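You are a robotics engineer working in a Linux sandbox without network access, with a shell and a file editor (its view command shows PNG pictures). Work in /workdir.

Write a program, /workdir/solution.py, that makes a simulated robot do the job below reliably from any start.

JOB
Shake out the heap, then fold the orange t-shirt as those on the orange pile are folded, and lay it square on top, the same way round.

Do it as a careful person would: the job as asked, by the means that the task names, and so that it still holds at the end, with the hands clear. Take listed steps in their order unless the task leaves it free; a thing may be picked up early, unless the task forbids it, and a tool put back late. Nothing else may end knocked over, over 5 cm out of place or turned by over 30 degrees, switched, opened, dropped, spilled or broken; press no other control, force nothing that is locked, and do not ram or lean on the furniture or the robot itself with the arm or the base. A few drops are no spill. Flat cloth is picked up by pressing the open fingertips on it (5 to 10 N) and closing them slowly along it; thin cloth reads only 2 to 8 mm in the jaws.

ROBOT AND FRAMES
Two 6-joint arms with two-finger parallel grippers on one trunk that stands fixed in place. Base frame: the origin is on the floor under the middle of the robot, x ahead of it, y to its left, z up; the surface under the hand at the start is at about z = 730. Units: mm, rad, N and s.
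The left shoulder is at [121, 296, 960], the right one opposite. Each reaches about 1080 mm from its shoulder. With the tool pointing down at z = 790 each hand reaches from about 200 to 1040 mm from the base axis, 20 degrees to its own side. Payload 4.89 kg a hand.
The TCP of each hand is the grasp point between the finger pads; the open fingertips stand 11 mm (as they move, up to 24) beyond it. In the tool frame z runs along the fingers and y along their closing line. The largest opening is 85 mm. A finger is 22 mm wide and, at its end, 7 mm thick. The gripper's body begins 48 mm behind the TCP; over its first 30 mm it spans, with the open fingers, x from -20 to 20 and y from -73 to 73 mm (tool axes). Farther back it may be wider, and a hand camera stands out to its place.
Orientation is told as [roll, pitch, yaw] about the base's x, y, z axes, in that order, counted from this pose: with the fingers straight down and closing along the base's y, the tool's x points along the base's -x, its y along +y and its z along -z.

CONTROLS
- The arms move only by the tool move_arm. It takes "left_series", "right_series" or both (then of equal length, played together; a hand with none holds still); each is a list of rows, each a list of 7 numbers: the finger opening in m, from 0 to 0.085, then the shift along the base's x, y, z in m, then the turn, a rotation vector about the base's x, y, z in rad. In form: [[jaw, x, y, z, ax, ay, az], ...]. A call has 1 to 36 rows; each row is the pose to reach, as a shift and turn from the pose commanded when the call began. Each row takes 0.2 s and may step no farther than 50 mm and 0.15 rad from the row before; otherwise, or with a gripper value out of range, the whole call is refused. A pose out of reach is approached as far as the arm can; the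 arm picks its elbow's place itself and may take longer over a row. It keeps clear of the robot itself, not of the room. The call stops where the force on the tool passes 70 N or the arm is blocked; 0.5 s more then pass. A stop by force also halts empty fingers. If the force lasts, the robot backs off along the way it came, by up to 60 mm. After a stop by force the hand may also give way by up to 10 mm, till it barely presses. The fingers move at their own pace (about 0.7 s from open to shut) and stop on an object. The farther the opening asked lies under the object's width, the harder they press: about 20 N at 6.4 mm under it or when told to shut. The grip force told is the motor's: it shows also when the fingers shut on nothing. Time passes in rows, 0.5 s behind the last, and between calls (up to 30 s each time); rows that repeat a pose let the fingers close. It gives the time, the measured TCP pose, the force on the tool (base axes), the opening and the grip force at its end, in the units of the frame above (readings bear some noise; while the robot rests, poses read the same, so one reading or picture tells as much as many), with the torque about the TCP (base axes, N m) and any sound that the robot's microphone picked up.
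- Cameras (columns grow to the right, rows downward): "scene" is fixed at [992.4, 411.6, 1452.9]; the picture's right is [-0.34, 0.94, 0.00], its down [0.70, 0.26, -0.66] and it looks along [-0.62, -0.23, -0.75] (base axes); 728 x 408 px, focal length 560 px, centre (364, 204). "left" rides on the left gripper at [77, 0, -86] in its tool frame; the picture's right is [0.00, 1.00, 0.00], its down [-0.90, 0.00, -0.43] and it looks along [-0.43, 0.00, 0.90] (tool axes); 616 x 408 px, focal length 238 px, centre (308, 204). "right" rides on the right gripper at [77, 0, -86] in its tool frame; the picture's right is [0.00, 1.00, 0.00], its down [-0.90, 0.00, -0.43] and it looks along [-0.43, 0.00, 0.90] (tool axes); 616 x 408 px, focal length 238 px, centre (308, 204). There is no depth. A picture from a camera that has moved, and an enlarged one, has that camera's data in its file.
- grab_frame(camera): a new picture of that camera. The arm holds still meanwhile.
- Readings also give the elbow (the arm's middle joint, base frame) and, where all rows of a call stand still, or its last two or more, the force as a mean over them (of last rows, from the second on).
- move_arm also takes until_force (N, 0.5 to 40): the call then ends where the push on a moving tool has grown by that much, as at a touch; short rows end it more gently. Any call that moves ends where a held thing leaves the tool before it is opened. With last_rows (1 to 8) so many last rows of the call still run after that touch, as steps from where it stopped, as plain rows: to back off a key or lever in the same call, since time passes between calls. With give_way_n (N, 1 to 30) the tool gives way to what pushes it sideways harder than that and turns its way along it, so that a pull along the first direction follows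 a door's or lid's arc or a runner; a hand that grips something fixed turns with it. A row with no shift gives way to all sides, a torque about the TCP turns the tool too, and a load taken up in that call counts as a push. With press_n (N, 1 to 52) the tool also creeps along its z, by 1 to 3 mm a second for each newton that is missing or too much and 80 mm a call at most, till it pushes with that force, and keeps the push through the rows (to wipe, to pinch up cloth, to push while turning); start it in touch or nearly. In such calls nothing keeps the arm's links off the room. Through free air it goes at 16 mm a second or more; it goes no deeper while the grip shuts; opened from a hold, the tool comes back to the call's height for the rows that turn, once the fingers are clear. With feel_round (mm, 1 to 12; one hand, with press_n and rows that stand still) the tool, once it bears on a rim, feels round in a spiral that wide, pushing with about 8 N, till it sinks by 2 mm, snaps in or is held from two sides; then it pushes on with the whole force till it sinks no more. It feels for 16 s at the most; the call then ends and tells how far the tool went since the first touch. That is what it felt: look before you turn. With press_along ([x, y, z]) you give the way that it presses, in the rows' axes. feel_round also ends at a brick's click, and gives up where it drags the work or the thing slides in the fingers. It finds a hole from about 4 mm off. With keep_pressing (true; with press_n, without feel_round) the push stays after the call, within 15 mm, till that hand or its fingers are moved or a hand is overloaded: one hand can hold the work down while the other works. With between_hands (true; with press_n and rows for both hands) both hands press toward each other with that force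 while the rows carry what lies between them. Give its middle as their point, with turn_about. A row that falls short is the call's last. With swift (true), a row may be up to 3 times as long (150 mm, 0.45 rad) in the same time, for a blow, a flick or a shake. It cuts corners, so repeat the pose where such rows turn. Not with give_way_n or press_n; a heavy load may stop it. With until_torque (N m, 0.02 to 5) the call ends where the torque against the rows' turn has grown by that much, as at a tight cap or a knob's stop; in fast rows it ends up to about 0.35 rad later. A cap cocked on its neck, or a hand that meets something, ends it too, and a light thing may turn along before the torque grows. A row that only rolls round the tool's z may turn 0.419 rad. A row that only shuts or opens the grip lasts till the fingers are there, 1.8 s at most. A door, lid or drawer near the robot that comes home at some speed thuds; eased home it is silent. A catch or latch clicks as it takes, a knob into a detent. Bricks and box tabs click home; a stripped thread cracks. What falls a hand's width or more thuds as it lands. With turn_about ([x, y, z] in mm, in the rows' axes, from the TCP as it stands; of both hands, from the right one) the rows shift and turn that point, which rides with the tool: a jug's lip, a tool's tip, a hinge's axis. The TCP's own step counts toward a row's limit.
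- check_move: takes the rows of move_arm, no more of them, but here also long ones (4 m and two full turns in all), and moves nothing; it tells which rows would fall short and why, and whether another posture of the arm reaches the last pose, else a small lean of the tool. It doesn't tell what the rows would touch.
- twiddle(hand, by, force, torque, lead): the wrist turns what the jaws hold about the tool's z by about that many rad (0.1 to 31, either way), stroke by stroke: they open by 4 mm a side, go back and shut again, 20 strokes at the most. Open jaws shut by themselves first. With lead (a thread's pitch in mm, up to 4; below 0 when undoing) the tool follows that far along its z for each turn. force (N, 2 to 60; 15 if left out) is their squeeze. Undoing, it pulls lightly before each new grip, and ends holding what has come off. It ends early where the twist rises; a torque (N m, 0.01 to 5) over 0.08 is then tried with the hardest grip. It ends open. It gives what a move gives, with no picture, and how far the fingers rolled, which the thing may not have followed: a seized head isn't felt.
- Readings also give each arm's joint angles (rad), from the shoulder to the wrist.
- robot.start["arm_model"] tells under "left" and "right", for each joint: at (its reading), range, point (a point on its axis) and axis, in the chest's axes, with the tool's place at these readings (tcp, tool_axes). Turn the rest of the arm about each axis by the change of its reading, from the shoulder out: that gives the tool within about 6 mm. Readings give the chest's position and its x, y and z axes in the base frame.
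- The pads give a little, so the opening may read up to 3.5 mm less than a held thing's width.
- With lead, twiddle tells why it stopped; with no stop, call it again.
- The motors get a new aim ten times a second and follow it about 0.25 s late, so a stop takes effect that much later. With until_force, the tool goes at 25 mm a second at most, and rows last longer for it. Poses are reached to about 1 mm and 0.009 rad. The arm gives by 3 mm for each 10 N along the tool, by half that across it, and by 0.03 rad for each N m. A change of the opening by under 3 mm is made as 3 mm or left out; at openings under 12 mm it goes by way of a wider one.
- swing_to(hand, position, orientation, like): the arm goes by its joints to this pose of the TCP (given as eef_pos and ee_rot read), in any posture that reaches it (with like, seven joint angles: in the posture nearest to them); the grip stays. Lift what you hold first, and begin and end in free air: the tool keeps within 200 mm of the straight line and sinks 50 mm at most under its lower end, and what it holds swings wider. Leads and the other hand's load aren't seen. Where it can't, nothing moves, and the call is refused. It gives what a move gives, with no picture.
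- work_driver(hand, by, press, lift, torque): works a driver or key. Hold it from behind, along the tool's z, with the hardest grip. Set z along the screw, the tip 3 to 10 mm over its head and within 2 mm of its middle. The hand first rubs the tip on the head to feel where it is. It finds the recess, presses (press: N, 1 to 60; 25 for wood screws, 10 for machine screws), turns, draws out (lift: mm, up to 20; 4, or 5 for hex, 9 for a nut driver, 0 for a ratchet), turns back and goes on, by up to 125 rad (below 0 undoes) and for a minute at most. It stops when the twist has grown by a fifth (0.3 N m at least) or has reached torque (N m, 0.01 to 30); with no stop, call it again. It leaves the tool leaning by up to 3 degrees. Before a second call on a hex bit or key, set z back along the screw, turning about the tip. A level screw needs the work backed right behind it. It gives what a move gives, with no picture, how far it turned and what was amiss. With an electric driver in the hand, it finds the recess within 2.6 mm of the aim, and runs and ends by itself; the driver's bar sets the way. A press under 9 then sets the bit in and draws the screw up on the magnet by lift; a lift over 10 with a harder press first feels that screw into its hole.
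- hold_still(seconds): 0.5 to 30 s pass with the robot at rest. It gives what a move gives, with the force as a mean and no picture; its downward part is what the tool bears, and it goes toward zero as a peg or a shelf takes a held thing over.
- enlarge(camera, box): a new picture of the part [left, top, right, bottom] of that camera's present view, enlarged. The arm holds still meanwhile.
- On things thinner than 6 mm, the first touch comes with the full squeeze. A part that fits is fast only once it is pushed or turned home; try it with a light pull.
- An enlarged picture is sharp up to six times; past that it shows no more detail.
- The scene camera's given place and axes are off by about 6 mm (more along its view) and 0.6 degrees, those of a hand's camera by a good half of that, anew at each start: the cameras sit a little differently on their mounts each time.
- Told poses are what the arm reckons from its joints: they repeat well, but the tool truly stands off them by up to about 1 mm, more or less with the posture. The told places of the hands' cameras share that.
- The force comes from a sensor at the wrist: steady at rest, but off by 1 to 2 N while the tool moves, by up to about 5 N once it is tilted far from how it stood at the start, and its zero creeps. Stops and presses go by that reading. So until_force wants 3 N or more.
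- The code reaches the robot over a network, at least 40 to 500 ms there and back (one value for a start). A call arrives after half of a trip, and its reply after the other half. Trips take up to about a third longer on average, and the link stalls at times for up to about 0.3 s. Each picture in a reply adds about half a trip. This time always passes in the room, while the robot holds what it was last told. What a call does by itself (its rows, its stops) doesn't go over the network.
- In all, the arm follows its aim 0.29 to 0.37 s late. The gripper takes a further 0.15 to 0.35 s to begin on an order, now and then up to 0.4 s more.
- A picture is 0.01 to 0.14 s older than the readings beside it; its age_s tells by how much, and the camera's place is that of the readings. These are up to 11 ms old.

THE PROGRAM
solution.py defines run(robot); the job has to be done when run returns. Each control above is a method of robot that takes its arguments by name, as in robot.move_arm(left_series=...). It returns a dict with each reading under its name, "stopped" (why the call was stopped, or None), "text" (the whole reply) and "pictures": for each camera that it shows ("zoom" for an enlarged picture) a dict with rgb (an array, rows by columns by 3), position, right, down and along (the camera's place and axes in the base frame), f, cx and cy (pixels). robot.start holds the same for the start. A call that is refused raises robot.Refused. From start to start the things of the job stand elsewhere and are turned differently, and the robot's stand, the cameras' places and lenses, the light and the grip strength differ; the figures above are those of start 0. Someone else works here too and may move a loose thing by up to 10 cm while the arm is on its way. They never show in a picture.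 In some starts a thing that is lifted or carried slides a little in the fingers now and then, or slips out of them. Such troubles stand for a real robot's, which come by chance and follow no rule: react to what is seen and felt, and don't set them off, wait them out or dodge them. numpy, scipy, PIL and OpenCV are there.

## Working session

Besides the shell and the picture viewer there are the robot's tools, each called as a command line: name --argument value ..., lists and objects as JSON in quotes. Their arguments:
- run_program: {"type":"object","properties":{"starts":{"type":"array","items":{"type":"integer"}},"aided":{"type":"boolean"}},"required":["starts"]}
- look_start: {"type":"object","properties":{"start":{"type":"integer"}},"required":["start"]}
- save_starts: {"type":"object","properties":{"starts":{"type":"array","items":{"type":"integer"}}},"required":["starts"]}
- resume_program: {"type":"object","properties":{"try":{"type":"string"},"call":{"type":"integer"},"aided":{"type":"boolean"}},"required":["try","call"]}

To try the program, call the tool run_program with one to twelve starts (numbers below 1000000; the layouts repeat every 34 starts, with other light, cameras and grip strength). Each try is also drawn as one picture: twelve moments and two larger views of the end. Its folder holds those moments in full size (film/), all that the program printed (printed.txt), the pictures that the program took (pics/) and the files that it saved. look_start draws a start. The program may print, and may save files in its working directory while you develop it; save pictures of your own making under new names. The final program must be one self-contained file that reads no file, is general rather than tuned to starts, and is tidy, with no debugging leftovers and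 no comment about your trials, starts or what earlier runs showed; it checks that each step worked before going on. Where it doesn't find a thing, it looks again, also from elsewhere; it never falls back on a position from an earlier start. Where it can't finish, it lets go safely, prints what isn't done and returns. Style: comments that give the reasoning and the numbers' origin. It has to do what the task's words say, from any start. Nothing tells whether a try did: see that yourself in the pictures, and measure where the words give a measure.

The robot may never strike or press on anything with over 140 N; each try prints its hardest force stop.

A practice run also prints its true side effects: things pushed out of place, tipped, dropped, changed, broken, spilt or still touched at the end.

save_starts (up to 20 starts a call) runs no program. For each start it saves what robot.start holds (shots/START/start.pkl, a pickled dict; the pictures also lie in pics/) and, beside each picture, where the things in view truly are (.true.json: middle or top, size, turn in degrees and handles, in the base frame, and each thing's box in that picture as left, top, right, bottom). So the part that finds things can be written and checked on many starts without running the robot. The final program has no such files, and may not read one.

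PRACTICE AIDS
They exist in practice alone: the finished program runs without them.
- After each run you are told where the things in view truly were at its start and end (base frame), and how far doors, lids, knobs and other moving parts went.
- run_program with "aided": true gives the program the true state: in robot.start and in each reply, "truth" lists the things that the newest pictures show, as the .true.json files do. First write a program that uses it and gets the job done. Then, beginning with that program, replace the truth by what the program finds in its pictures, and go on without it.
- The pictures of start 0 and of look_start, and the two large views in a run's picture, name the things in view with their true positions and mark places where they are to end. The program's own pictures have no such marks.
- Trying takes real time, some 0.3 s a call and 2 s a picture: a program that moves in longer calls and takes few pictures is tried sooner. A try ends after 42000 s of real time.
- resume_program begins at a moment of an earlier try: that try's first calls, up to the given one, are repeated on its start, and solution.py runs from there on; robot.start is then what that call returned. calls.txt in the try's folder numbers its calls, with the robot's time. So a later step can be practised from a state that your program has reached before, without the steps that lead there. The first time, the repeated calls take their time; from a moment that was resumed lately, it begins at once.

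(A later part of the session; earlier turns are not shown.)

```bash
cd /workdir; cat src/a_head.py src/b_arms.py
```

```text
"""Shake out the orange t-shirt, fold it like those on the pile and lay it on top.

1. Survey: the table's edges, the pile (place, turn, height) and the free lane to its left.
2. Shake out: a cloth that hangs from one point has a corner lowest, and one that hangs from two
   corners lays itself open when it is drawn down onto the table. That is repeated until the hem
   shows; hung from its hem, the shirt comes to lie flat, and it is laid with the print up.
3. Fold: lifted along one fold line, the shirt drops that side behind it and is laid on its face.
   The other side is folded over, then the hem is folded up to the collar.
4. Stack: the pack is lifted by its fold and drawn onto the pile with the print up.

Every step is checked in the jaws and in a picture; a spoilt fold is shaken out again.
Lengths are in mm, in the base frame; a height is counted from the table.
"""
import math
import pickle  # DEV
import time  # DEV
import traceback  # DEV
from collections import namedtuple

import cv2
import numpy as np
from scipy import ndimage
from scipy.spatial.transform import Rotation

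HANDS = ("left", "right")
TABLE_Z = 730.0
UP = np.array([0.0, 0.0, 1.0])
AHEAD, LEFT = np.array([1.0, 0.0]), np.array([0.0, 1.0])

# The shirt, as measured flat: hem to collar points, width of the body, collar's middle to sleeve tip.
SHIRT_LENGTH, SHIRT_WIDTH, SLEEVE_REACH = 427.0, 312.0, 238.0


class Setback(Exception):
    """A step did not work; the message tells what was seen or felt."""


def log(*a):  # DEV
    with open("log.txt", "a") as f:  # DEV
        print(*[np.round(x, 1).tolist() if isinstance(x, (np.ndarray, float)) else x for x in a], file=f)  # DEV
  # DEV
  # DEV
def unit(v):
    return np.asarray(v, float) / max(np.linalg.norm(v), 1e-9)


def distance(a, b):
    return np.linalg.norm(np.subtract(a, b), axis=-1)


def wrap(angle):
    return (angle + math.pi) % (2 * math.pi) - math.pi


def heading(v):
    return math.atan2(v[1], v[0])


def direction(angle):
    return np.array([math.cos(angle), math.sin(angle)])


def across(v):
    return np.array([-v[1], v[0]])


def above(xy, height):
    return np.array([xy[0], xy[1], TABLE_Z + height])


# ---------------------------------------------------------------- the arms' shape

# A pose is that of the shut fingertips, which stand TIP beyond the TCP; None means "as before".
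Pose = namedtuple("Pose", "tip rot jaw", defaults=(None, None, None))
TIP = 24.0
BASE = {"left": np.array([60.0, 420.0, 960.0]), "right": np.array([60.0, -420.0, 960.0])}


def tool(yaw, tilt=0.0):
    """A hand that points down, tilted about its closing line so that both fingertips stay level."""
    return Rotation.from_euler("yz", [-tilt, yaw])


def leant(rot, lean):
    """rot with the fingers swung toward the level vector lean, by its length in rad."""
    return Rotation.from_rotvec([lean[1], -lean[0], 0.0]) * rot


class Arm:
    """An arm as capsules, elbow up; the lengths are those of robot.start["arm_model"].

    The hands work as little as 140 mm apart, and the robot's own check lets grippers meet.
    """
    RADII = np.array([60, 60, 50, 55, 38, 40, 40, 40, 40, 20, 12, 20.0])
    GAPS = np.array([40, 40, 40, 48, 40, 40, 12, 12, 12, 12, 12, 12.0])  # the robot wants more room round its links

    def __init__(self, hand, tip, rot):
        ahead, closing, back = rot.as_matrix().T
        side = 1 if hand == "left" else -1
        shoulder = BASE[hand]
        wrist = tip + (242 + TIP) * back
        radius = max(distance(wrist[:2], shoulder[:2]), 135.0)
        self.heading = heading(wrist - shoulder) + side * math.asin(134 / radius)
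        self.roll = wrap(heading(closing) - math.pi / 2 - self.heading)
        forward = np.array([*direction(self.heading), 0.0])
        inward = side * np.array([forward[1], -forward[0], 0.0])
        offset = unit(np.cross(side * inward, back))
        knuckle = wrist + 100 * offset
        level, rise = (knuckle - shoulder) @ forward, knuckle[2] - shoulder[2]
        span = math.hypot(level, rise)
        pitch = math.atan2(rise, level) + math.acos(min(1.0, (425 ** 2 + span ** 2 - 392 ** 2) / (2 * 425 * span)))
        elbow = shoulder + 425 * (math.cos(pitch) * forward + math.sin(pitch) * UP)
        camera = tip - 77 * ahead + (86 + TIP) * back
        self.links = np.array([
            (shoulder - 100 * UP, shoulder + 20 * UP), (shoulder + 38 * inward, shoulder + 158 * inward),
            (shoulder + 138 * inward, elbow + 138 * inward), (elbow + 27 * inward, elbow + 147 * inward),
            (elbow + 7 * inward, knuckle - 127 * inward), (knuckle - 147 * inward, knuckle - 7 * inward),
            (knuckle + 10 * offset, knuckle - 110 * offset), (wrist + 20 * back, wrist - 100 * back),
            (wrist - 100 * back, tip + 124 * back), (tip + 99 * back - 35 * closing, tip + 99 * back + 35 * closing),
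            (tip + 74 * back, tip + 14 * back), (camera, camera)])
        # Under 0, the arm is stretched out, or its wrist is too near its own base.
        self.room = min(795 - span, radius - 195, self.gaps(self, slice(3))[:, 5:].min() - 45)

    def gaps(self, other, links=slice(None)):
        mine = self.links[links]
        points = mine[:, :1] + np.linspace(0, 1, 10)[:, None] * (mine[:, 1:] - mine[:, :1])
        along = other.links[:, 1] - other.links[:, 0]
        apart = points[:, :, None] - other.links[:, 0]
        share = np.clip((apart * along).sum(-1) / np.maximum((along * along).sum(-1), 1e-9), 0, 1)
        nearest = np.linalg.norm(apart - share[..., None] * along, axis=-1).min(1)
        return nearest - self.RADII[links, None] - self.RADII

    def clearance(self, other):
        return (self.gaps(other) - np.maximum.outer(self.GAPS, self.GAPS)).min()


def eased(poses, leans):
    """Leans (hand -> level vector, starting from those given) with which both arms can take their poses."""
    def arm(hand, lean):
        return Arm(hand, poses[hand].tip, leant(poses[hand].rot, lean))

    def strain(arms):
        return -sum(min(0.0, room) for room in (
            arms["left"].room, arms["right"].room, arms["left"].clearance(arms["right"])))

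    arms = {hand: arm(hand, leans.get(hand, (0, 0))) for hand in HANDS}
    least = strain(arms)
    while least > 0:
        trials = [(hand, lean + 0.08 * step) for hand, lean in leans.items() for step in (AHEAD, -AHEAD, LEFT, -LEFT)]
        trials = [(hand, lean, {**arms, hand: arm(hand, lean)}) for hand, lean in trials if np.linalg.norm(lean) < 1.2]
        strains = [strain(trial[2]) for trial in trials]
        if not trials or min(strains) > max(least - 1, 0):
            break
        hand, lean, arms = trials[int(np.argmin(strains))]
        leans, least = {**leans, hand: lean}, min(strains)
    return leans


def choose_grips(spots, closings, turn=0.0, slew=0.6):
    """For each hand the (yaw, tilt) that pinches most nearly upright and along the heading asked.

    The wrist must be left room to turn on by turn. Gives None if the spots can't be reached together.
    """
    usable = {}
    for hand, spot in spots.items():
        options = sorted(
            (2 * abs(off) + 2.5 * tilt ** 2 + 0.5 * abs(tilt) + 0.05 * abs(yaw), yaw, tilt)
            for off in np.arange(-slew, slew + 0.01, 0.2) for tilt in np.arange(-0.7, 0.71, 0.1)
            for yaw in (wrap(closings[hand] + off + math.pi / 2), wrap(closings[hand] + off - math.pi / 2)))
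        usable[hand] = []
        for cost, yaw, tilt in options:
            arm = Arm(hand, above(spot, 0), tool(yaw, tilt))
            if arm.room > -5 and max(abs(arm.roll), abs(arm.roll + turn)) < 2.5:
                usable[hand].append((cost, (yaw, tilt), arm))
            if len(usable[hand]) >= (30 if len(spots) > 1 else 1):
                break
    if len(spots) == 1:
        return {hand: found[0][1] for hand, found in usable.items() if found} or None
    pairs = sorted(((a, b) for a in usable["left"] for b in usable["right"]), key=lambda ab: ab[0][0] + ab[1][0])
    return next(({"left": a[1], "right": b[1]} for a, b in pairs if a[2].clearance(b[2]) > 3), None)


# ---------------------------------------------------------------- moving

def between(start, end, count):
    """count even steps from one set of poses (hand -> Pose) to another."""
    turns = {hand: (end[hand].rot * start[hand].rot.inv()).as_rotvec() for hand in end}
    return [{hand: Pose(start[hand].tip + share * (end[hand].tip - start[hand].tip),
                        Rotation.from_rotvec(share * turns[hand]) * start[hand].rot,
                        start[hand].jaw + share * (end[hand].jaw - start[hand].jaw)) for hand in end}
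            for share in np.arange(1, count + 1) / count]


def rows_needed(start, end, pace, turn):
    return max(1, *(math.ceil(max(distance(end[hand].tip, start[hand].tip) / pace,
                                  (end[hand].rot * start[hand].rot.inv()).magnitude() / turn) - 1e-6) for hand in end))


class Hands:
    """Moves the hands through poses in the base frame, and remembers what they were last told."""

    def __init__(self, robot):
        self.robot = robot
        self.reply = robot.start
        self.pose = {hand: self.measured(hand, min(85.0, self.reply[hand + "_opening"])) for hand in HANDS}
        self.calls = 0  # DEV

    def measured(self, hand, jaw):
        rot = Rotation.from_euler("xyz", self.reply[hand + "_ee_rot"])
        return Pose(np.array(self.reply[hand + "_eef_pos"]) - TIP * rot.apply(UP), rot, jaw)

    def holds(self, hand):
        """Two layers of the shirt read 1.5 mm in the shut jaws, empty jaws 0."""
        return self.pose[hand].jaw < 1 and self.reply[hand + "_opening"] > 0.6

    def play(self, rows, **options):
        """Sends rows (each hand -> Pose) as they are; raises Setback where the hands don't get there."""
        def tcp(pose):
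            return pose.tip + TIP * pose.rot.apply(UP)

        for first in range(0, len(rows), 36):
            chunk = rows[first:first + 36]
            series = {hand + "_series": [
                [float(v) for v in (row[hand].jaw / 1000, *(tcp(row[hand]) - tcp(self.pose[hand])) / 1000,
                                    *(row[hand].rot * self.pose[hand].rot.inv()).as_rotvec())]
                for row in chunk] for hand in chunk[0]}
            t, c = time.time(), self.reply["clock"]  # DEV
            self.reply = self.robot.move_arm(**series, **options)
            by_feel = "press_n" in options or "until_force" in options
            short = False
            for hand, aim in chunk[-1].items():
                got = self.measured(hand, aim.jaw)
                miss = distance(got.tip, aim.tip)
                self.pose[hand] = got if by_feel or self.reply["stopped"] or miss > 8 else aim
                short |= miss > 25
                if miss > 8 and not by_feel:  # DEV
                    log("   SHORT", hand, aim.tip, got.tip, self.reply["text"][-300:].replace("\n", "; "))  # DEV
            self.calls += 1  # DEV
            log("  call", self.calls, "t=%.1f dt=%.1f real %.0f" % (self.reply["clock"], self.reply["clock"] - c, time.time() - t), (self.reply["stopped"] or "")[:90], *["%s %s o=%.1f" % (h[0], self.measured(h, 0).tip.round().tolist(), self.reply[h + "_opening"]) for h in chunk[0]])  # DEV
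            if not by_feel and (short or self.reply["stopped"]):
                raise Setback(self.reply["stopped"] or "an arm fell short of its aim")

    def move(self, *steps, pace=45.0, **options):
        """Goes straight from step to step (hand -> Pose, and maybe "pace" in mm a row of 0.2 s).

        An empty step holds still for a row. The hands lean where reach or the other arm asks for it,
        but not wide open fingers near the table, which have to stay level.
        """
        hands = [hand for hand in HANDS if any(hand in step for step in steps)]
        swift = max(step.get("pace", pace) for step in steps) > 45
        turn = 0.4 if swift else 0.145  # rad a row; move_arm allows 0.45 and 0.15
        last = before = {hand: self.pose[hand] for hand in hands}
        rows, leans = [], {}
        for step in steps:
            aim = {hand: Pose(*(old if new is None else new for new, old in zip(step.get(hand, Pose()), last[hand])))
                   for hand in hands}
            for row in between(last, aim, rows_needed(last, aim, step.get("pace", pace), 0.85 * turn)):
                if any(distance(row[hand].tip, before[hand].tip) > 0.1 for hand in hands):
                    leans = eased({**self.pose, **row}, {
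                        hand: 0.8 * leans.get(hand, np.zeros(2)) for hand, pose in row.items()
                        if pose.jaw <= 30 or pose.tip[2] > TABLE_Z + 45})
                row = {hand: pose._replace(rot=leant(pose.rot, leans.get(hand, (0, 0)))) for hand, pose in row.items()}
                rows += between(before, row, rows_needed(before, row, 140, turn))
                before = row
            last = aim
        self.play(rows, **(dict(options, swift=True) if swift else options))

    def way_to(self, aims):
        """Steps that take empty hands up and over to aims, turning by the side where the wrist has no stop."""
        half = {}
        for hand, aim in aims.items():
            now = self.pose[hand]
            start, end = Arm(hand, now.tip, now.rot), Arm(hand, aim.tip, aim.rot)
            tip = (now.tip + aim.tip) / 2
            half[hand] = Pose(above(tip, max(tip[2] - TABLE_Z, 150)),  # the bottles stand up to 115 high
                              tool((start.heading + start.roll + end.heading + end.roll) / 2))
        rise = {hand: Pose(above(pose.tip, 120)) for hand, pose in self.pose.items() if pose.tip[2] < TABLE_Z + 100}
        return [dict(step, pace=125) for step in (rise, half, aims) if step]

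    def pinch(self, spots, grips, jaw=40.0, thickness=4.0):
        """Presses the open fingers on the cloth at spots (hand -> xy) and shuts them; tries up to three times."""
        def over(hands, height, jaw):
            # Shutting lengthens the fingers, so the open ones touch 13 mm lower, along the tool's own axis.
            return {hand: Pose(above(spots[hand], thickness + 11 * abs(math.sin(grips[hand][1])))
                               + height * tool(*grips[hand]).apply(UP), tool(*grips[hand]), jaw) for hand in hands}

        self.move(*self.way_to(over(spots, 115, jaw)), over(spots, 30, jaw), over(spots, 6, jaw), pace=100)
        empty = list(spots)
        for attempt in range(3):
            if attempt:
                jaw += 10
                self.move(over(empty, 14, 0), over(empty, 14, jaw), over(empty, 6, jaw))
            self.play([{hand: self.pose[hand]._replace(jaw=opening) for hand in empty}
                       for opening in [jaw] * 4 + [0.0]], press_n=7)
            empty = [hand for hand in empty if not self.holds(hand)]
            if not empty:
                return
        raise Setback("the fingers shut on nothing")

    def carry(self, *steps, **options):
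        """Moves as move does, and makes sure that no hand has lost its cloth on the way."""
        holding = [hand for hand in HANDS if self.holds(hand)]
        self.move(*steps, **options)
        if not all(self.holds(hand) for hand in holding):
            raise Setback("the shirt slipped out of the fingers")

    def let_go(self, onward=np.zeros(2)):
        """Opens the shut hands and draws them on and up, so that they comb the pinched edge flat."""
        shut = {hand: pose for hand, pose in self.pose.items() if pose.jaw < 1}
        if shut:
            self.move({hand: Pose(jaw=30) for hand in shut},
                      {hand: Pose(pose.tip + [*(30 * onward), 4]) for hand, pose in shut.items()},
                      {hand: Pose(pose.tip + [*(50 * onward), 55]) for hand, pose in shut.items()}, pace=30)


class Span:
    """Both hands on a level line, holding cloth; it is moved and turned about its middle as one."""

    def __init__(self, hands, grips):
        left, right = (hands.pose[hand].tip[:2] for hand in HANDS)
        self.middle, self.gap, self.angle = (left + right) / 2, distance(left, right), heading(left - right)
        self.yaws = {hand: grips[hand][0] for hand in HANDS}

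    def at(self, middle, height, angle=math.pi / 2, lean=(0, 0)):
        """angle is the heading from the right hand to the left one."""
        turn = wrap(angle - self.angle)
        return {hand: Pose(above(middle + side * self.gap / 2 * direction(angle), height),
                           leant(tool(self.yaws[hand] + turn), lean)) for hand, side in zip(HANDS, (1, -1))}

    def hoist(self, middle, height, clear, angle=math.pi / 2):
        """Steps from where it was pinched to that place; it starts to turn at the height clear."""
        turn = wrap(angle - self.angle)
        return [self.at(self.middle, 40, self.angle), self.at(self.middle, clear, self.angle)] + [
            self.at(self.middle + share * (middle - self.middle), clear + min(1, 1.5 * share) * (height - clear),
                    self.angle + share * turn) for share in (0.25, 0.5, 0.75, 1)]


def shakes(pose_at, height, drop, count):
    """Steps that jerk a hanging cloth down and up; pose_at gives the hands' poses for a height."""
    return [{}] + [dict(pose_at(height - dip), pace=140) for dip in (drop, 0)] * count + [{}]
```

```bash
cd /workdir; cat src/c_sight.py
```

```text
# ---------------------------------------------------------------- seeing

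# Pictures are redrawn as seen from straight above, on a grid that covers all that the arms reach.
CELL = 2.0
GRID = np.stack(np.meshgrid(np.arange(150, 1100, CELL), np.arange(-360, 900, CELL), indexing="ij"), -1)
CAMERA_TILT = 0.44  # a hand's camera looks toward the fingers by so many rad
WIDE_BOX, CLOSE_BOX = [100, 0, 516, 276], [188, 124, 428, 283]  # the open fingers only reach into their corners


def top_view(picture, height, image):
    """image (in the picture's pixels) on GRID, true for what lies at that height; 0 outside the picture."""
    rays = np.dstack([GRID, np.full(GRID.shape[:2], TABLE_Z + height)]) - picture["position"]
    scale = picture["f"] / np.maximum(rays @ picture["along"], 1.0)
    column = picture["cx"] - 0.5 + scale * (rays @ picture["right"])
    row = picture["cy"] - 0.5 + scale * (rays @ picture["down"])
    return cv2.remap(image, column.astype(np.float32), row.astype(np.float32), cv2.INTER_LINEAR)


def colours(picture, height):
    """The top view's red, green and blue, with the colour cast taken out by the grey of the table."""
    rgb = np.moveaxis(top_view(picture, height, cv2.GaussianBlur(picture["rgb"], (0, 0), 0.8)).astype(float), -1, 0)
    grey = (rgb.min(0) > 0.7 * rgb.max(0)) & (rgb.max(0) > 60) & (rgb.max(0) < 240)
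    cast = np.median(rgb[:, grey] / rgb[1, grey], axis=1) if grey.any() else np.ones(3)
    return np.where(rgb < 250, rgb / cast[:, None, None], rgb)


def is_orange(r, g, b):
    """By ratios, which hold in light and shade (about r : g : b = 10 : 5 : 2.5) until the sun clips the red."""
    return ((r > 28) & (r - b > 0.42 * r) & (g - b > 0.10 * (r - b)) & (r - g > 0.2 * (r - b))
            | (r > 235) & (r - b > 52))


def patches(mask):
    """The mask's connected patches, the largest first, without threads and without the gaps that the print leaves."""
    filled = ndimage.binary_fill_holes(ndimage.binary_closing(mask, iterations=3))
    labels, _ = ndimage.label(ndimage.binary_opening(filled, np.ones((4, 4))))
    sizes = np.bincount(labels.ravel())[1:]
    return [labels == k + 1 for k in np.argsort(-sizes)[:4] if sizes[k] * CELL ** 2 > 1500]


def table_edge(picture, axis, start):
    """Going down that axis of GRID from start, the first straight border that is not the mat's or a shirt's."""
    r, g, b = rgb = colours(picture, 0)
    ignored = ndimage.binary_dilation((g > 1.2 * r) | (r > 2.4 * b) & (r > 120) | (rgb.sum(0) == 0), iterations=4)
    level = np.log(rgb + 10)
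    step = np.abs(np.roll(level, 2, axis + 1) - np.roll(level, -2, axis + 1)).max(0)
    along = GRID[..., 1 - axis]
    band = (abs(along - start[1 - axis]) < 260) & ~ignored
    share = ((step > 0.16) & band).sum(1 - axis) / np.maximum(band.sum(1 - axis), 200)
    places = GRID[..., axis].max(1 - axis)
    found = places[(share > 0.6) & (places < start[axis])]
    return found.max() - 3 if len(found) else None


class Outline:
    """A patch of orange cloth: its points, its rim and the points of white print on it."""

    def __init__(self, mask, rgb):
        inner = ndimage.binary_erosion(mask, iterations=4)
        self.points = GRID[mask]
        self.rim = GRID[mask & ~ndimage.binary_erosion(mask)]
        self.print = GRID[inner & (rgb.min(0) > 0.68 * rgb.max(0)) & ~is_orange(*rgb)]
        self.area = len(self.points) * CELL ** 2
        self.face_up = len(self.print) * CELL ** 2 > 1200  # the whole print has 6000 mm2

    def extreme(self, toward):
        return self.rim[np.argmax(self.rim @ toward)]

    def outward(self, tip):
        return unit(tip - self.points[distance(self.points, tip) < 45].mean(0))

    def is_corner(self, tip):
        """A straight edge fills half of a circle round it, a square corner a quarter."""
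        return (distance(self.points, tip) < 40).sum() * CELL ** 2 < 0.40 * math.pi * 40 ** 2

    def ends(self):
        hull = cv2.convexHull(self.rim.astype(np.float32))[:, 0].astype(float)
        spans = distance(hull[:, None], hull)
        return hull[list(np.unravel_index(spans.argmax(), spans.shape))]

    def box(self, toward):
        """The least rectangle round it: middle, the axis nearest to toward, length and width, share filled."""
        middle, _, degrees = cv2.minAreaRect(self.rim.astype(np.float32))
        axis = max((direction(math.radians(degrees + 90 * k)) for k in range(4)), key=lambda a: a @ toward)
        length, width = np.ptp(self.rim @ axis) + CELL, np.ptp(self.rim @ across(axis)) + CELL
        return np.array(middle, float), axis, length, width, self.area / (length * width)

    def edge_at(self, point, toward):
        """Where the line through point along toward leaves the cloth."""
        offsets = self.points - point
        on_line = abs(offsets @ across(toward)) < 5
        if not on_line.any():
            raise Setback("the shirt is not where its outline leads one to expect")
        return point + toward * (offsets[on_line] @ toward).max()

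    def hem(self):
        """The hem's two corners and the direction to the collar, if the hem lies open; else None.

        No other part of the shirt ends in a rectangle as wide as the body and 150 mm deep.
        """
        points, best, most = self.points[::3], None, 0.86
        for angle in np.arange(0, 2 * math.pi, 0.05):
            up = direction(angle)
            depth, side = points @ up - (self.rim @ up).min(), points @ across(up)
            width = np.ptp(side[depth < 150])
            filled = 3 * CELL ** 2 * (depth < 150).sum() / (150 * max(width, 1))
            if abs(width - SHIRT_WIDTH) < 48 and filled > most:
                best, most = up, filled
        if best is None:
            return None
        end = self.rim[self.rim @ best < (self.rim @ best).min() + 150]
        return [end[np.argmax(end @ (side * across(best) - best))] for side in (1, -1)], best

    def collar(self, hem_middle, up):
        """Fits the line of collar and shoulders: the middle of the collar's points, its axis, the mean misfit."""
        sides = np.arange(-120, 121, 4)
        fits = []
        for turn in np.arange(-0.24, 0.25, 0.04):
            axis = direction(heading(up) + turn)
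            origin = hem_middle + SHIRT_LENGTH * up
            bins = np.clip(np.round((self.rim - origin) @ across(axis) / 4).astype(int) + 50, 0, 100)
            skyline = np.full(101, -200.0)
            np.maximum.at(skyline, bins, (self.rim - origin) @ axis)
            for shift in range(-64, 65, 4):
                misses = skyline[(sides + shift) // 4 + 50] + shoulder_drop(sides)
                level = np.median(misses)
                fits.append((np.abs(misses - level).mean(), origin + shift * across(axis) + level * axis, axis))
        misfit, middle, axis = min(fits, key=lambda fit: fit[0])
        return middle, axis, misfit


def shoulder_drop(side):
    """How far the shirt's top edge lies under the collar's points, which stand 48 mm from the middle."""
    return np.where(np.abs(side) < 48, 10 * (1 - (side / 48) ** 2), 0.5 * (np.abs(side) - 48))


class Pile(namedtuple("Pile", "middle axis length width height print_middle")):
    """The pile's outline; its axis points to the collar."""

    def hides(self, picture, height, margin):
        """The cells of a top view for that height which the pile covers, grown by margin."""
        corners = self.middle + np.array([
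            i * (self.length / 2 + margin) * self.axis + j * (self.width / 2 + margin) * across(self.axis)
            for i in (1, -1) for j in (1, -1)])
        eye, rise = picture["position"][:2], picture["position"][2] - TABLE_Z
        seen = np.vstack([eye + (corners - eye) * (rise - height) / (rise - level) for level in (0, self.height)])
        cells = np.round((seen - GRID[0, 0]) / CELL)[:, ::-1].astype(np.int32)
        return cv2.fillConvexPoly(np.zeros(GRID.shape[:2], np.uint8), cv2.convexHull(cells), 1) > 0

    def left_edge(self):
        return self.middle[1] + (self.length * abs(self.axis[1]) + self.width * abs(self.axis[0])) / 2
```

```bash
cd /workdir; sed -n 1,400p src/d_job.py
```

```text
# ---------------------------------------------------------------- the job

PARKED = Pose(np.array([350.0, -320.0, 980.0]), tool(0.5), 40)  # the right hand, out of the way and the view


class Job:
    def __init__(self, robot):
        self.robot = robot
        self.hands = Hands(robot)
        self.camera_error = np.zeros(2)
        self.near = self.right = None  # the table's edges
        self.pile = None
        self.wall = None  # the y at which other things begin, left of the pile
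        self.over_pile = False  # the shirt has been carried there
        self.shots = 0  # DEV

    # ------------------------------------------------------------ looking

    def picture(self, xy, box, yaw=math.pi / 2, height=640):
        """An enlarged picture, straight down from the left hand's camera at that place."""
        rot = tool(yaw, -CAMERA_TILT)
        tip = above(xy, height) - rot.apply([-77, 0, 86 + TIP])
        self.hands.move(*self.hands.way_to({"left": Pose(tip, rot, 85), "right": PARKED}))
        reply = self.robot.enlarge(camera="left", box=box)
        picture = reply["pictures"]["zoom"]
        picture = dict(picture, position=np.array(picture["position"]) - [*self.camera_error, 0])
        self.hands.calls += 1  # DEV
        self.shots += 1  # DEV
        pickle.dump(dict(picture, truth=reply.get("truth")), open("p%02d.pkl" % self.shots, "wb"))  # DEV
        log("picture", self.shots, [(x["own_corners"], x["neck"], x["lies_open"], x["top_z"]) for x in (reply.get("truth") or []) if x["name"] == "orange t-shirt"])  # DEV
        return picture

    def outlines(self, picture, height, without=None):
        """The patches of cloth over the table; the floor beyond its edges is nearly as orange."""
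        rgb = colours(picture, height)
        eye, rise = picture["position"][:2], picture["position"][2] - TABLE_Z
        ground = eye + (GRID - eye) * rise / (rise - height)
        mask = is_orange(*rgb) & (ground[..., 0] > self.near + 2) & (ground[..., 1] > self.right + 2)
        if without is not None:
            mask &= ~without
        return [Outline(patch, rgb) for patch in patches(mask)]

    def align_camera(self):
        """The camera sits a little off on its mount. Turned half round, it errs by as much the other way."""
        place = np.array([460.0, 380.0])  # near the shoulder, where the hand can turn at that height
        cell = np.round((place - GRID[0, 0]) / CELL).astype(int)
        window = np.s_[cell[0] - 56:cell[0] + 200, cell[1] - 50:cell[1] + 50]  # what the fingers hide in neither view
        turned, usual = (np.log(colours(self.picture(place, WIDE_BOX, yaw), 0)[1][window] + 10)
                         for yaw in (-math.pi / 2, math.pi / 2))
        shift, match = cv2.phaseCorrelate(turned, usual, cv2.createHanningWindow(usual.shape[::-1], cv2.CV_64F))
        if match > 0.1 and math.hypot(*shift) * CELL < 50:
            self.camera_error = np.array(shift[::-1]) * CELL / 2
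        log("camera error", self.camera_error, 100 * match)  # DEV

    def survey(self):
        self.align_camera()
        for y in (260, 60, 460, 160):
            picture = self.picture((600, y), WIDE_BOX)
            self.near = self.near or table_edge(picture, 0, (600, y - 100))
            self.right = table_edge(picture, 1, (600, y)) or GRID[0, 0, 1]
            found = self.near and self.find_pile(picture, 40)
            self.pile = found and self.measure_pile(found)
            if self.pile:
                break
        else:
            raise Setback("the pile of folded shirts was not found")
        self.feel_pile()
        log("survey", self.near, self.right, self.pile, self.pile.left_edge())  # DEV

    def find_pile(self, picture, height):
        """Folded shirts make a well filled rectangle with the print nearer to the fold than to the collar."""
        for outline in self.outlines(picture, height):
            if outline.face_up:
                print_middle = outline.print.mean(0)
                middle, axis, length, width, filled = outline.box(unit(outline.points.mean(0) - print_middle))
                log("pile?", middle, axis, length, width, 100 * filled, print_middle, len(outline.print) * 4)  # DEV
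                if filled > 0.82 and 200 < length < 270 and 160 < width < 230:
                    return Pile(middle, axis, length, width, height, print_middle)
        return None

    def measure_pile(self, guess):
        return self.find_pile(self.pile_picture(guess), guess.height)

    def pile_picture(self, pile):
        return self.picture(pile.middle, CLOSE_BOX, height=540)

    def feel_pile(self):
        """The pile's height, by a touch: there is no depth in the pictures."""
        start = Pose(above(self.pile.middle, 125), tool(math.pi / 2), 0)
        self.hands.move(*self.hands.way_to({"left": start}))
        self.hands.move({"left": Pose(above(self.pile.middle, 10))}, pace=12, until_force=3.5)
        height = self.hands.pose["left"].tip[2] - TABLE_Z
        self.hands.move({"left": start._replace(jaw=40)})
        self.pile = self.pile._replace(height=height)

    def look(self, height=5.0):
        """The shirt's outline in the lane left of the pile, true for an edge at that height."""
        for shift in (0, 0, -200, 220):
            picture = self.picture((self.near + 330, self.pile.left_edge() + 385 + shift), WIDE_BOX)
            moved = self.pile_has_moved(picture) and self.measure_pile(self.pile)
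            if moved:
                self.pile, self.wall = moved, None
                continue
            self.wall = self.wall or self.find_wall(picture)
            found = self.outlines(picture, height, self.pile.hides(picture, height, 6))
            if found and found[0].area > 6000:
                log("look: area", found[0].area, "print", len(found[0].print) * 4, "wall", self.wall)  # DEV
                return found[0]
        raise Setback("the shirt was not found on the table")

    def pile_has_moved(self, picture):
        r, g, b = rgb = colours(picture, self.pile.height)
        expected = self.pile._replace(height=0).hides(picture, 0, -14) & (rgb.sum(0) > 0)
        cloth = is_orange(r, g, b) | ndimage.binary_dilation(is_orange(r, g, b), iterations=12) & (r > 200)
        return (expected & ~cloth).sum() * CELL ** 2 > 2000

    def find_wall(self, picture):
        """Where the lane ends on the left: at what is much darker than the table, or blue."""
        r, g, b = rgb = colours(picture, 0)
        edge = self.pile.left_edge()
        searched = (abs(GRID[..., 0] - picture["position"][0]) < 250) & (GRID[..., 1] > edge + 400) & (rgb.sum(0) > 0)
        grey = np.median(rgb.max(0)[searched])
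        thing = searched & ((rgb.max(0) < 0.3 * grey) & ~is_orange(r, g, b) | (b > 1.5 * r) & (b > 1.2 * g))
        return GRID[ndimage.binary_opening(thing, iterations=4)][:, 1].min(initial=edge + 520)

    # ------------------------------------------------------------ shaking out

    def shake_out(self, last):
        """Goes on till the shirt lies flat with the print up; gives its outline, hem corners and collar.

        last tells how it was laid last: by "one" hand, by "two" corners, by the "hem", or None in any other way.
        """
        pairs = hem_lays = 0  # such lays since it last hung from one hand
        for _ in range(12):
            shirt = self.look()
            hem = last in ("two", "hem") and shirt.hem()
            try:
                if hem:
                    corners, up = hem
                    collar, axis, misfit = shirt.collar(np.mean(corners, 0), up)
                    length = distance(collar, np.mean(corners, 0))
                    log("hem", corners[0], corners[1], "collar", collar, "misfit", misfit, "length", length, shirt.face_up)  # DEV
                    if shirt.face_up and misfit < 5 and length > SHIRT_LENGTH - 42 and distance(*corners) > SHIRT_WIDTH - 36:
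                        if self.crease_grips(shirt, corners, collar, axis):
                            return shirt, corners, collar, axis
                    if hem_lays < 3 and self.lay_by_hem(shirt, corners, up):
                        last, hem_lays = "hem", hem_lays + 1
                        continue
                tips = self.two_corners(shirt, last, pairs)
                if tips is not None and self.lay_by_corners(shirt, tips):
                    last, pairs = "two", pairs + 1
                    continue
                self.lay_by_one(shirt, last)
                last, pairs, hem_lays = "one", 0, 0
            except Setback as setback:
                print("While shaking out:", setback)
                log("SETBACK", setback)  # DEV
                last, pairs = "one" if self.put_down() else None, 0
        raise Setback("the shirt could not be laid flat")

    @staticmethod
    def two_corners(shirt, last, pairs):
        """The two corners to take next, or None."""
        if last == "one":
            # Only corners are more than 440 mm apart: both sleeves, or a sleeve and the far hem corner.
            tips = shirt.ends()
            return tips if distance(*tips) > 440 else None
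        if last != "two" or pairs > 2:
            return None
        # Laid by a sleeve and a hem corner, the other sleeve lies farthest, on the side of that hem corner.
        held = [shirt.extreme(side * LEFT - 0.6 * AHEAD) for side in (1, -1)]
        offsets = shirt.rim - np.mean(held, 0)
        far = shirt.rim[np.argmax(offsets[:, 0] + 0.25 * abs(offsets[:, 1]))]
        other = max(held, key=lambda tip: distance(tip, far))
        return [far, other] if shirt.is_corner(far) and distance(far, other) > 290 else None

    def lay_by_one(self, shirt, last):
        """Lifts the shirt by a tip, shakes it and lays it out long."""
        middle = self.one_hand_way()[1] if last == "one" else shirt.points.mean(0)
        rim = shirt.rim[distance(shirt.rim, middle).argsort()[::-1]]
        while len(rim):
            outward = shirt.outward(rim[0])
            spots = {"left": rim[0] - 10 * outward}
            grips = choose_grips(spots, {"left": heading(outward)})
            if grips:
                log("ONE", spots)  # DEV
                self.hands.pinch(spots, grips)
                return self.lay_long("left")
            rim = rim[distance(rim, rim[0]) > 60]
        raise Setback("the shirt lies out of reach")

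    def one_hand_way(self):
        """A diagonal of the lane: from before the pile's left edge to where only the left hand reaches."""
        start = np.array([max(self.near + 90, 330), self.pile.left_edge() + 20])
        return start, start + (390, 380)

    def lay_long(self, hand):
        start, end = self.one_hand_way()
        if hand == "right":
            end = start + (470, 100)
        now = self.hands.pose[hand]
        other = {"right": PARKED} if hand == "left" else {"left": Pose(above(start + (150, 420), 350))}
        arm = Arm(hand, now.tip, now.rot)
        yaw = min((heading(end - start) + side * math.pi / 2 for side in (-1, 1)),
                  key=lambda option: abs(arm.heading + arm.roll - option))

        def at(height):
            return {hand: Pose(above(start, height), tool(yaw))}

        # 620 mm lifts the longest diagonal (510) clear of the table, and of the pile.
        half = self.hands.way_to(at(620))[-2][hand]
        self.hands.carry({hand: Pose(now.tip + 60 * UP), "pace": 35},
                         {hand: half._replace(tip=above(half.tip, 420))}, {**at(620), **other},
                         *shakes(at, 620, 130, 2), {}, at(525), {hand: Pose(above(end, 14)), "pace": 70}, pace=90)
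        self.hands.let_go()

    def take_two(self, spots, closings, jaw=40.0):
        """Pinches both spots, the left hand the one more to the left; gives their Span, or None if out of reach."""
        order = sorted(range(2), key=lambda k: 0.3 * spots[k][0] - spots[k][1])
        for order in (order, order[::-1]):
            places = {hand: spots[k] for hand, k in zip(HANDS, order)}
            turn = wrap(math.pi / 2 - heading(places["left"] - places["right"]))
            grips = abs(turn) < 2.0 and choose_grips(places, {hand: closings[k] for hand, k in zip(HANDS, order)}, turn)
            if grips:
                self.hands.pinch(places, grips, jaw)
                return Span(self.hands, grips)
        return None

    def draw_down(self, span, end, way, hang, drag, shake_steps=()):
        """Lays what hangs from the span, moving along way (+-AHEAD); the part that lies is dragged smooth."""
        start = end - way * (hang + drag)
        lean = -0.45 * way  # the fingers trail, so that the pinched edge falls forward
        self.hands.carry(*shake_steps, span.at(start, hang + 40), {}, {}, pace=85)
        self.hands.carry(span.at(start + 10 * way, hang), span.at(end - (0.6 * drag + 25) * way, 45, lean=lean),
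                         dict(span.at(end, 13, lean=lean), pace=30), pace=55)
        self.hands.let_go(way)

    def lay_by_corners(self, shirt, tips):
        """Hangs the shirt between two tips, drawn taut, shakes it and lays it down toward the robot."""
        outwards = [shirt.outward(tip) for tip in tips]
        log("TWO", tips[0], tips[1])  # DEV
        span = self.take_two([tip - 10 * out for tip, out in zip(tips, outwards)], [heading(out) for out in outwards])
        if span is None:
            return False
        hang, edge = 335, self.pile.left_edge()  # from the line of the sleeve tips down to the hem
        middle = np.array([640.0, edge + 195])
        span.gap -= 15
        self.hands.carry(*span.hoist(middle, hang + 50, 150), {}, pace=90)
        left, right = (self.hands.pose[hand].tip for hand in HANDS)
        self.hands.carry({"right": Pose(right - [0, max(560 - span.gap, 10), 0])}, pace=10, until_force=3.5)
        span.gap = distance(left, self.hands.pose["right"].tip) - 16
        middle[1] = min(middle[1], self.wall - 40 - span.gap / 2)
        log("taut", span.gap)  # DEV
        end = np.array([max(self.near + 70, 345), middle[1]])
        self.draw_down(span, end, -AHEAD, hang, 40, [span.at(middle, hang + 50)] + shakes(
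            lambda height: span.at(middle, height), hang + 50, 120, 2))
        return True

    def lay_by_hem(self, shirt, corners, up):
        """Hangs the shirt from its hem and lays it flat, drawn to the side that brings the print on top."""
        along = unit(corners[1] - corners[0])
        log("HEM")  # DEV
        span = self.take_two([corners[0] + 9 * along + 8 * up, corners[1] - 9 * along + 8 * up], [heading(along)] * 2, 38)
        if span is None:
            return False
        # What was on top faces the way that up points, as turned with the span; drawn away from it, it stays on top.
        facing = direction(heading(up) + math.pi / 2 - span.angle)[0] * (1 if shirt.face_up else -1)
        edge = self.pile.left_edge()
        if facing < 0:
            way, end = AHEAD, np.array([max(self.near + 25, 320) + SHIRT_LENGTH, edge + 205])
        else:
            way, end = -AHEAD, np.array([max(self.near + 70, 380), edge + 230])
        hang = SHIRT_LENGTH - 5
        middle = np.array([np.clip(end[0] - way[0] * hang, 430, 660), end[1]])
        span.gap = min(span.gap + 6, SHIRT_WIDTH)
        self.draw_down(span, end, way, hang, 35, span.hoist(middle, hang + 60, 200) + shakes(
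            lambda height: span.at(middle, height), hang + 60, 110, 2))
        return True

    def put_down(self):
        """After a setback: lays what is still held out in the lane and frees the hands; tells if there was any."""
        holding = [hand for hand in HANDS if self.hands.holds(hand)]
        try:
            idle = [hand for hand in HANDS if hand not in holding[:1]]
            self.hands.move({hand: Pose(jaw=40) for hand in idle}, {}, {})
            if holding:
                self.hands.move({hand: Pose(self.hands.pose[hand].tip + 40 * UP) for hand in HANDS})
                self.lay_long(holding[0])
        except Setback:
            self.hands.let_go()
            return False
        return bool(holding)

    # ------------------------------------------------------------ folding

    def widths(self):
        """The folded width at the shoulders and at the hem, which ends underneath and spreads when it hangs."""
        return self.pile.width + 4, self.pile.width - 14

    def crease_grips(self, shirt, corners, collar, axis):
        """Spots and grips at both ends of the fold line on the table's right, if they can be reached."""
        shoulder_width, hem_width = self.widths()
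        inner, outer = sorted(corners, key=lambda corner: -corner[1])
        along, side = unit(outer - inner), across(axis) * -np.sign(across(axis)[1])
        up = across(along) * np.sign(across(along) @ axis)
        spots = {"left": shirt.edge_at(collar + side * shoulder_width / 2, axis) - 13 * axis,
                 "right": shirt.edge_at((inner + outer) / 2 + along * hem_width / 2, -up) + 8 * up}
        turn = wrap(math.pi / 2 - heading(spots["left"] - spots["right"]))
        grips = abs(axis[0]) > 0.8 and choose_grips(spots, {"left": heading(side), "right": heading(along)}, turn, 0.4)
        return (spots, grips) if grips else None

    def fold_first_side(self, shirt, corners, collar, axis):
        """Lifts the shirt along that line and lays it on its face, collar to the left; gives the way it was drawn."""
        spots, grips = self.crease_grips(shirt, corners, collar, axis)
        log("CREASE", spots, grips)  # DEV
        self.hands.pinch(spots, grips, 34)
        span = Span(self.hands, grips)
        span.gap += 8  # a slack line would hang in swags, which lie down as pleats
        way = AHEAD if axis[0] < 0 else -AHEAD  # where the print faces after the turn
        edge = self.pile.left_edge()
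        end = np.array([700 if way[0] > 0 else 460, edge + np.clip(self.wall - edge - 430, 20, 34) + span.gap / 2])
        hang = SLEEVE_REACH + self.widths()[0] / 2
        middle = np.array([np.clip(end[0] - way[0] * hang, 430, 660), end[1]])
        self.draw_down(span, end, way, hang - 5, 70, span.hoist(middle, hang + 70, 150) + shakes(
            lambda height: span.at(middle, height), hang + 70, 70, 1))
        return way

    def fold_second_side(self, way):
        """Folds the free side over by its sleeve and its hem corner, until nothing lies outside the fold line."""
        for attempt in range(3):
            shirt = self.look()
            ys = np.arange(shirt.rim[:, 1].min() + 50, shirt.rim[:, 1].max() - 60, 10)
            crease = np.array([shirt.edge_at(np.array([0.0, y]), way) for y in ys])
            if len(crease) < 25 or shirt.face_up:
                raise Setback("the shirt does not lie flat on its face")
            line = np.polyfit(ys, crease[:, 0], 1)
            up = unit([line[0], 1])
            free = across(up) * way[0]
            origin = np.array([np.polyval(line, ys[0]), ys[0]])
            along, side = (shirt.rim - origin) @ up, (shirt.rim - origin) @ free
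            length, along = np.ptp(along), along - along.min()
            fold = np.interp(along, (0, length), self.widths()[::-1])
            log("side: length", length, "crease", side.min(), np.std(crease[:, 0] - np.polyval(line, ys)), "out hem", (side - fold)[along < 120].max(), "out sleeve", (side - fold)[along > 200].max())  # DEV
            if side.min() < -14 or length < SHIRT_LENGTH - 45:
                raise Setback("the first fold is not straight")
            spots, ends = {}, {}
            for hand, part, lead, inset in (("right", along < 120, -1.0, 9 * up - 6 * free),
                                            ("left", along > 200, 0.0, -12 * up - 12 * free)):
                if (side - fold)[part].max() > 16:
                    k = np.argmax(np.where(part & (side - fold > 12), side + lead * along, -np.inf))
                    spots[hand] = shirt.edge_at(shirt.rim[k] + inset, free) - 9 * free
                    ends[hand] = spots[hand] - 2 * free * max((spots[hand] - origin) @ free - fold[k] - 4, 12)
            if not spots:
                return shirt
            grips = attempt < 2 and choose_grips(spots, dict.fromkeys(spots, heading(free)))
            if not grips:
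                break
            log("SIDE", spots, ends)  # DEV
            self.hands.pinch(spots, grips, 36)
            self.hands.carry(*self.arch(spots, ends, 12, 0.42), {}, pace=32)
            self.hands.let_go(0.5 * -free)
        raise Setback("the second side stays unfolded")

    @staticmethod
    def arch(starts, ends, landing, rise):
        """Steps of a fold. Under a roof of up to 45 degrees the cloth hangs plumb and doesn't pull on what lies."""
        return [{hand: Pose(above(start + share * (ends[hand] - start),
                                  4 + share * (landing - 4) + lift * rise * distance(start, ends[hand])))
                 for hand, start in starts.items()}
                for share, lift in ((0.1, 0.3), (0.4, 0.93), (0.6, 0.93), (0.9, 0.3), (1, 0))]

    def end_spots(self, shirt, middle, up, depth):
        """Spots at both corners of the end that up points away from, depth inside it, the far one first."""
        along, side = (shirt.points - middle) @ up, (shirt.points - middle) @ across(up)
        sides = np.percentile(side[abs(along - along.min() - 30) < 18], (1, 99)) + (15, -15)
        return [shirt.edge_at(middle + offset * across(up), -up) + depth * up for offset in sides]

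    def fold_in_half(self, strip):
        """Folds the hem up to the collar."""
        middle, up, length, width, filled = strip.box(LEFT)
        spots = dict(zip(HANDS, self.end_spots(strip, middle, up, 12)))
        grips = choose_grips(spots, dict.fromkeys(HANDS, heading(up)), slew=0.4)
        log("HALF", length, width, filled, spots, grips)  # DEV
        if not grips:
            raise Setback("the hem lies out of reach")
        self.hands.pinch(spots, grips, 40, 10)
        # The inner finger takes the cloth 32 mm from the hem and draws the strip back by 20 mm. The pack
        # is made 10 mm shorter than the pile: it gains as much when it is lifted by its fold.
        travel = 2 * (length - 32 - (self.pile.length - 10))
        starts = {hand: self.hands.pose[hand].tip[:2] for hand in HANDS}
        # Where the right hand would not reach the collar, the strip is first drawn toward it, over the pile.
        pull = next(pull for pull in range(0, 300, 10)
                    if distance(starts["right"] + (travel - pull) * up, BASE["right"][:2]) < 1010)
        steps = self.arch({hand: start - pull * up for hand, start in starts.items()},
                          {hand: start + (travel - pull) * up for hand, start in starts.items()}, 24, 0.42)
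        if pull:
            clear = self.pile.height + 25
            steps[:1] = [{hand: Pose(above(start - shift * up, clear)) for hand, start in starts.items()}
                         for shift in (0, pull - 10)]
        log("travel", travel, "pull", pull)  # DEV
```

```bash
cd /workdir; sed -n 400,900p src/d_job.py
```

```text
        log("travel", travel, "pull", pull)  # DEV
        self.hands.carry(*steps, {}, pace=38)
        self.hands.let_go(0.5 * up)

    # ------------------------------------------------------------ stacking

    def stack(self):
        """Lifts the pack by both corners of its fold and draws it onto the pile from the collar's end."""
        self.pile = self.measure_pile(self.pile) or self.pile
        pack = self.look(14)
        pile = self.pile
        middle, up, length, width, filled = pack.box(LEFT)
        log("PACK", length, width, filled)  # DEV
        if length > pile.length + 25 or width > pile.width + 30 or filled < 0.8:
            raise Setback("the pack is not square")
        depth = np.clip(pile.length - length, 9, 40)  # a grip farther up the top layer lengthens the other
        spots = self.end_spots(pack, middle, up, depth)
        turn = wrap(heading(pile.axis) - heading(-up))
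        spots = dict(zip(HANDS, spots if turn > 0 else spots[::-1]))
        grips = choose_grips(spots, dict.fromkeys(HANDS, heading(up)), turn, 0.2)
        if not grips:
            raise Setback("the pack lies out of reach")
        self.hands.pinch(spots, grips, 44, 20)
        self.over_pile = True
        span = Span(self.hands, grips)
        span.gap += 5
        angle = heading(across(pile.axis) * np.sign(pile.axis[0]))
        hang = length + depth + 5

        def at(along, height):
            return span.at(pile.middle + along * pile.axis, pile.height + height, angle, 0.4 * pile.axis)

        # The collar first hangs behind the pile's edge and is drawn up over it, so that it can't curl under.
        beyond, end = pile.length / 2 + 30, 12 - pile.length / 2
        steps = span.hoist(pile.middle + beyond * pile.axis, pile.height + hang + 35, hang + 25, angle)
        self.hands.carry(*steps[:-1], at(beyond, hang + 35), {}, {}, pace=40)
        self.hands.carry(at(beyond, hang - 18), at(beyond - 50, hang - 25), at(end + 70, 110), at(end + 20, 35),
                         dict(at(end, 16), pace=15), {}, pace=30)
        self.hands.let_go(-pile.axis)

    def check_stack(self):
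        """Raises Setback unless the shirt keeps within the pile's outline, its print where the pile's was."""
        pile = self.pile
        found = self.outlines(self.pile_picture(pile), pile.height + 12)
        if not found or not found[0].face_up:
            raise Setback("no print shows on the pile")
        offsets = found[0].rim - pile.middle
        overhang = [(offsets @ toward).max() - size / 2 for toward, size in (
            (pile.axis, pile.length), (-pile.axis, pile.length), (across(pile.axis), pile.width), (-across(pile.axis), pile.width))]
        shift = found[0].print.mean(0) - pile.print_middle
        log("FINAL overhang far, near, left, right", np.array(overhang), "print shift", shift @ pile.axis, shift @ across(pile.axis), len(found[0].print) * 4)  # DEV
        pickle.dump(self.robot.grab_frame(camera="scene")["pictures"]["scene"], open("scene.pkl", "wb"))  # DEV
        if max(overhang) > 24 or np.linalg.norm(shift) > 26:
            raise Setback("the shirt does not lie square on the pile")

    def start_over(self):
        """Brings the shirt of a spoilt fold back to the lane, from the hands or from the pile."""
        laid_out = self.put_down()
        if self.over_pile and not laid_out:
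            spots = {"left": self.pile.middle - 50 * self.pile.axis}
            try:
                self.hands.pinch(spots, choose_grips(spots, {"left": 0.0}), 40, self.pile.height + 20)
                self.lay_long("left")
                laid_out = True
            except Setback:
                laid_out = self.put_down()
        self.over_pile = False
        return "one" if laid_out else None

    def do(self, rounds):
        self.survey()
        last = None
        for rounds_left in reversed(range(rounds)):
            try:
                way = self.fold_first_side(*self.shake_out(last))
                self.fold_in_half(self.fold_second_side(way))
                self.stack()
                return self.check_stack()
            except Setback as setback:
                log("ROUND", setback)  # DEV
                if not rounds_left or "square on the pile" in str(setback):  # DEV
                    raise  # DEV
                if not rounds_left:
                    raise
                print("Starting over:", setback)
                last = self.start_over()


def run(robot):
    job = Job(robot)
    try:
        job.do(rounds=2)
    except (Setback, robot.Refused) as setback:
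        log("SETBACK", traceback.format_exc())  # DEV
        job.put_down()
        print("Not done: the shirt is not folded neatly on the pile, because", setback)
    except Exception:  # DEV
        log(traceback.format_exc())  # DEV
```

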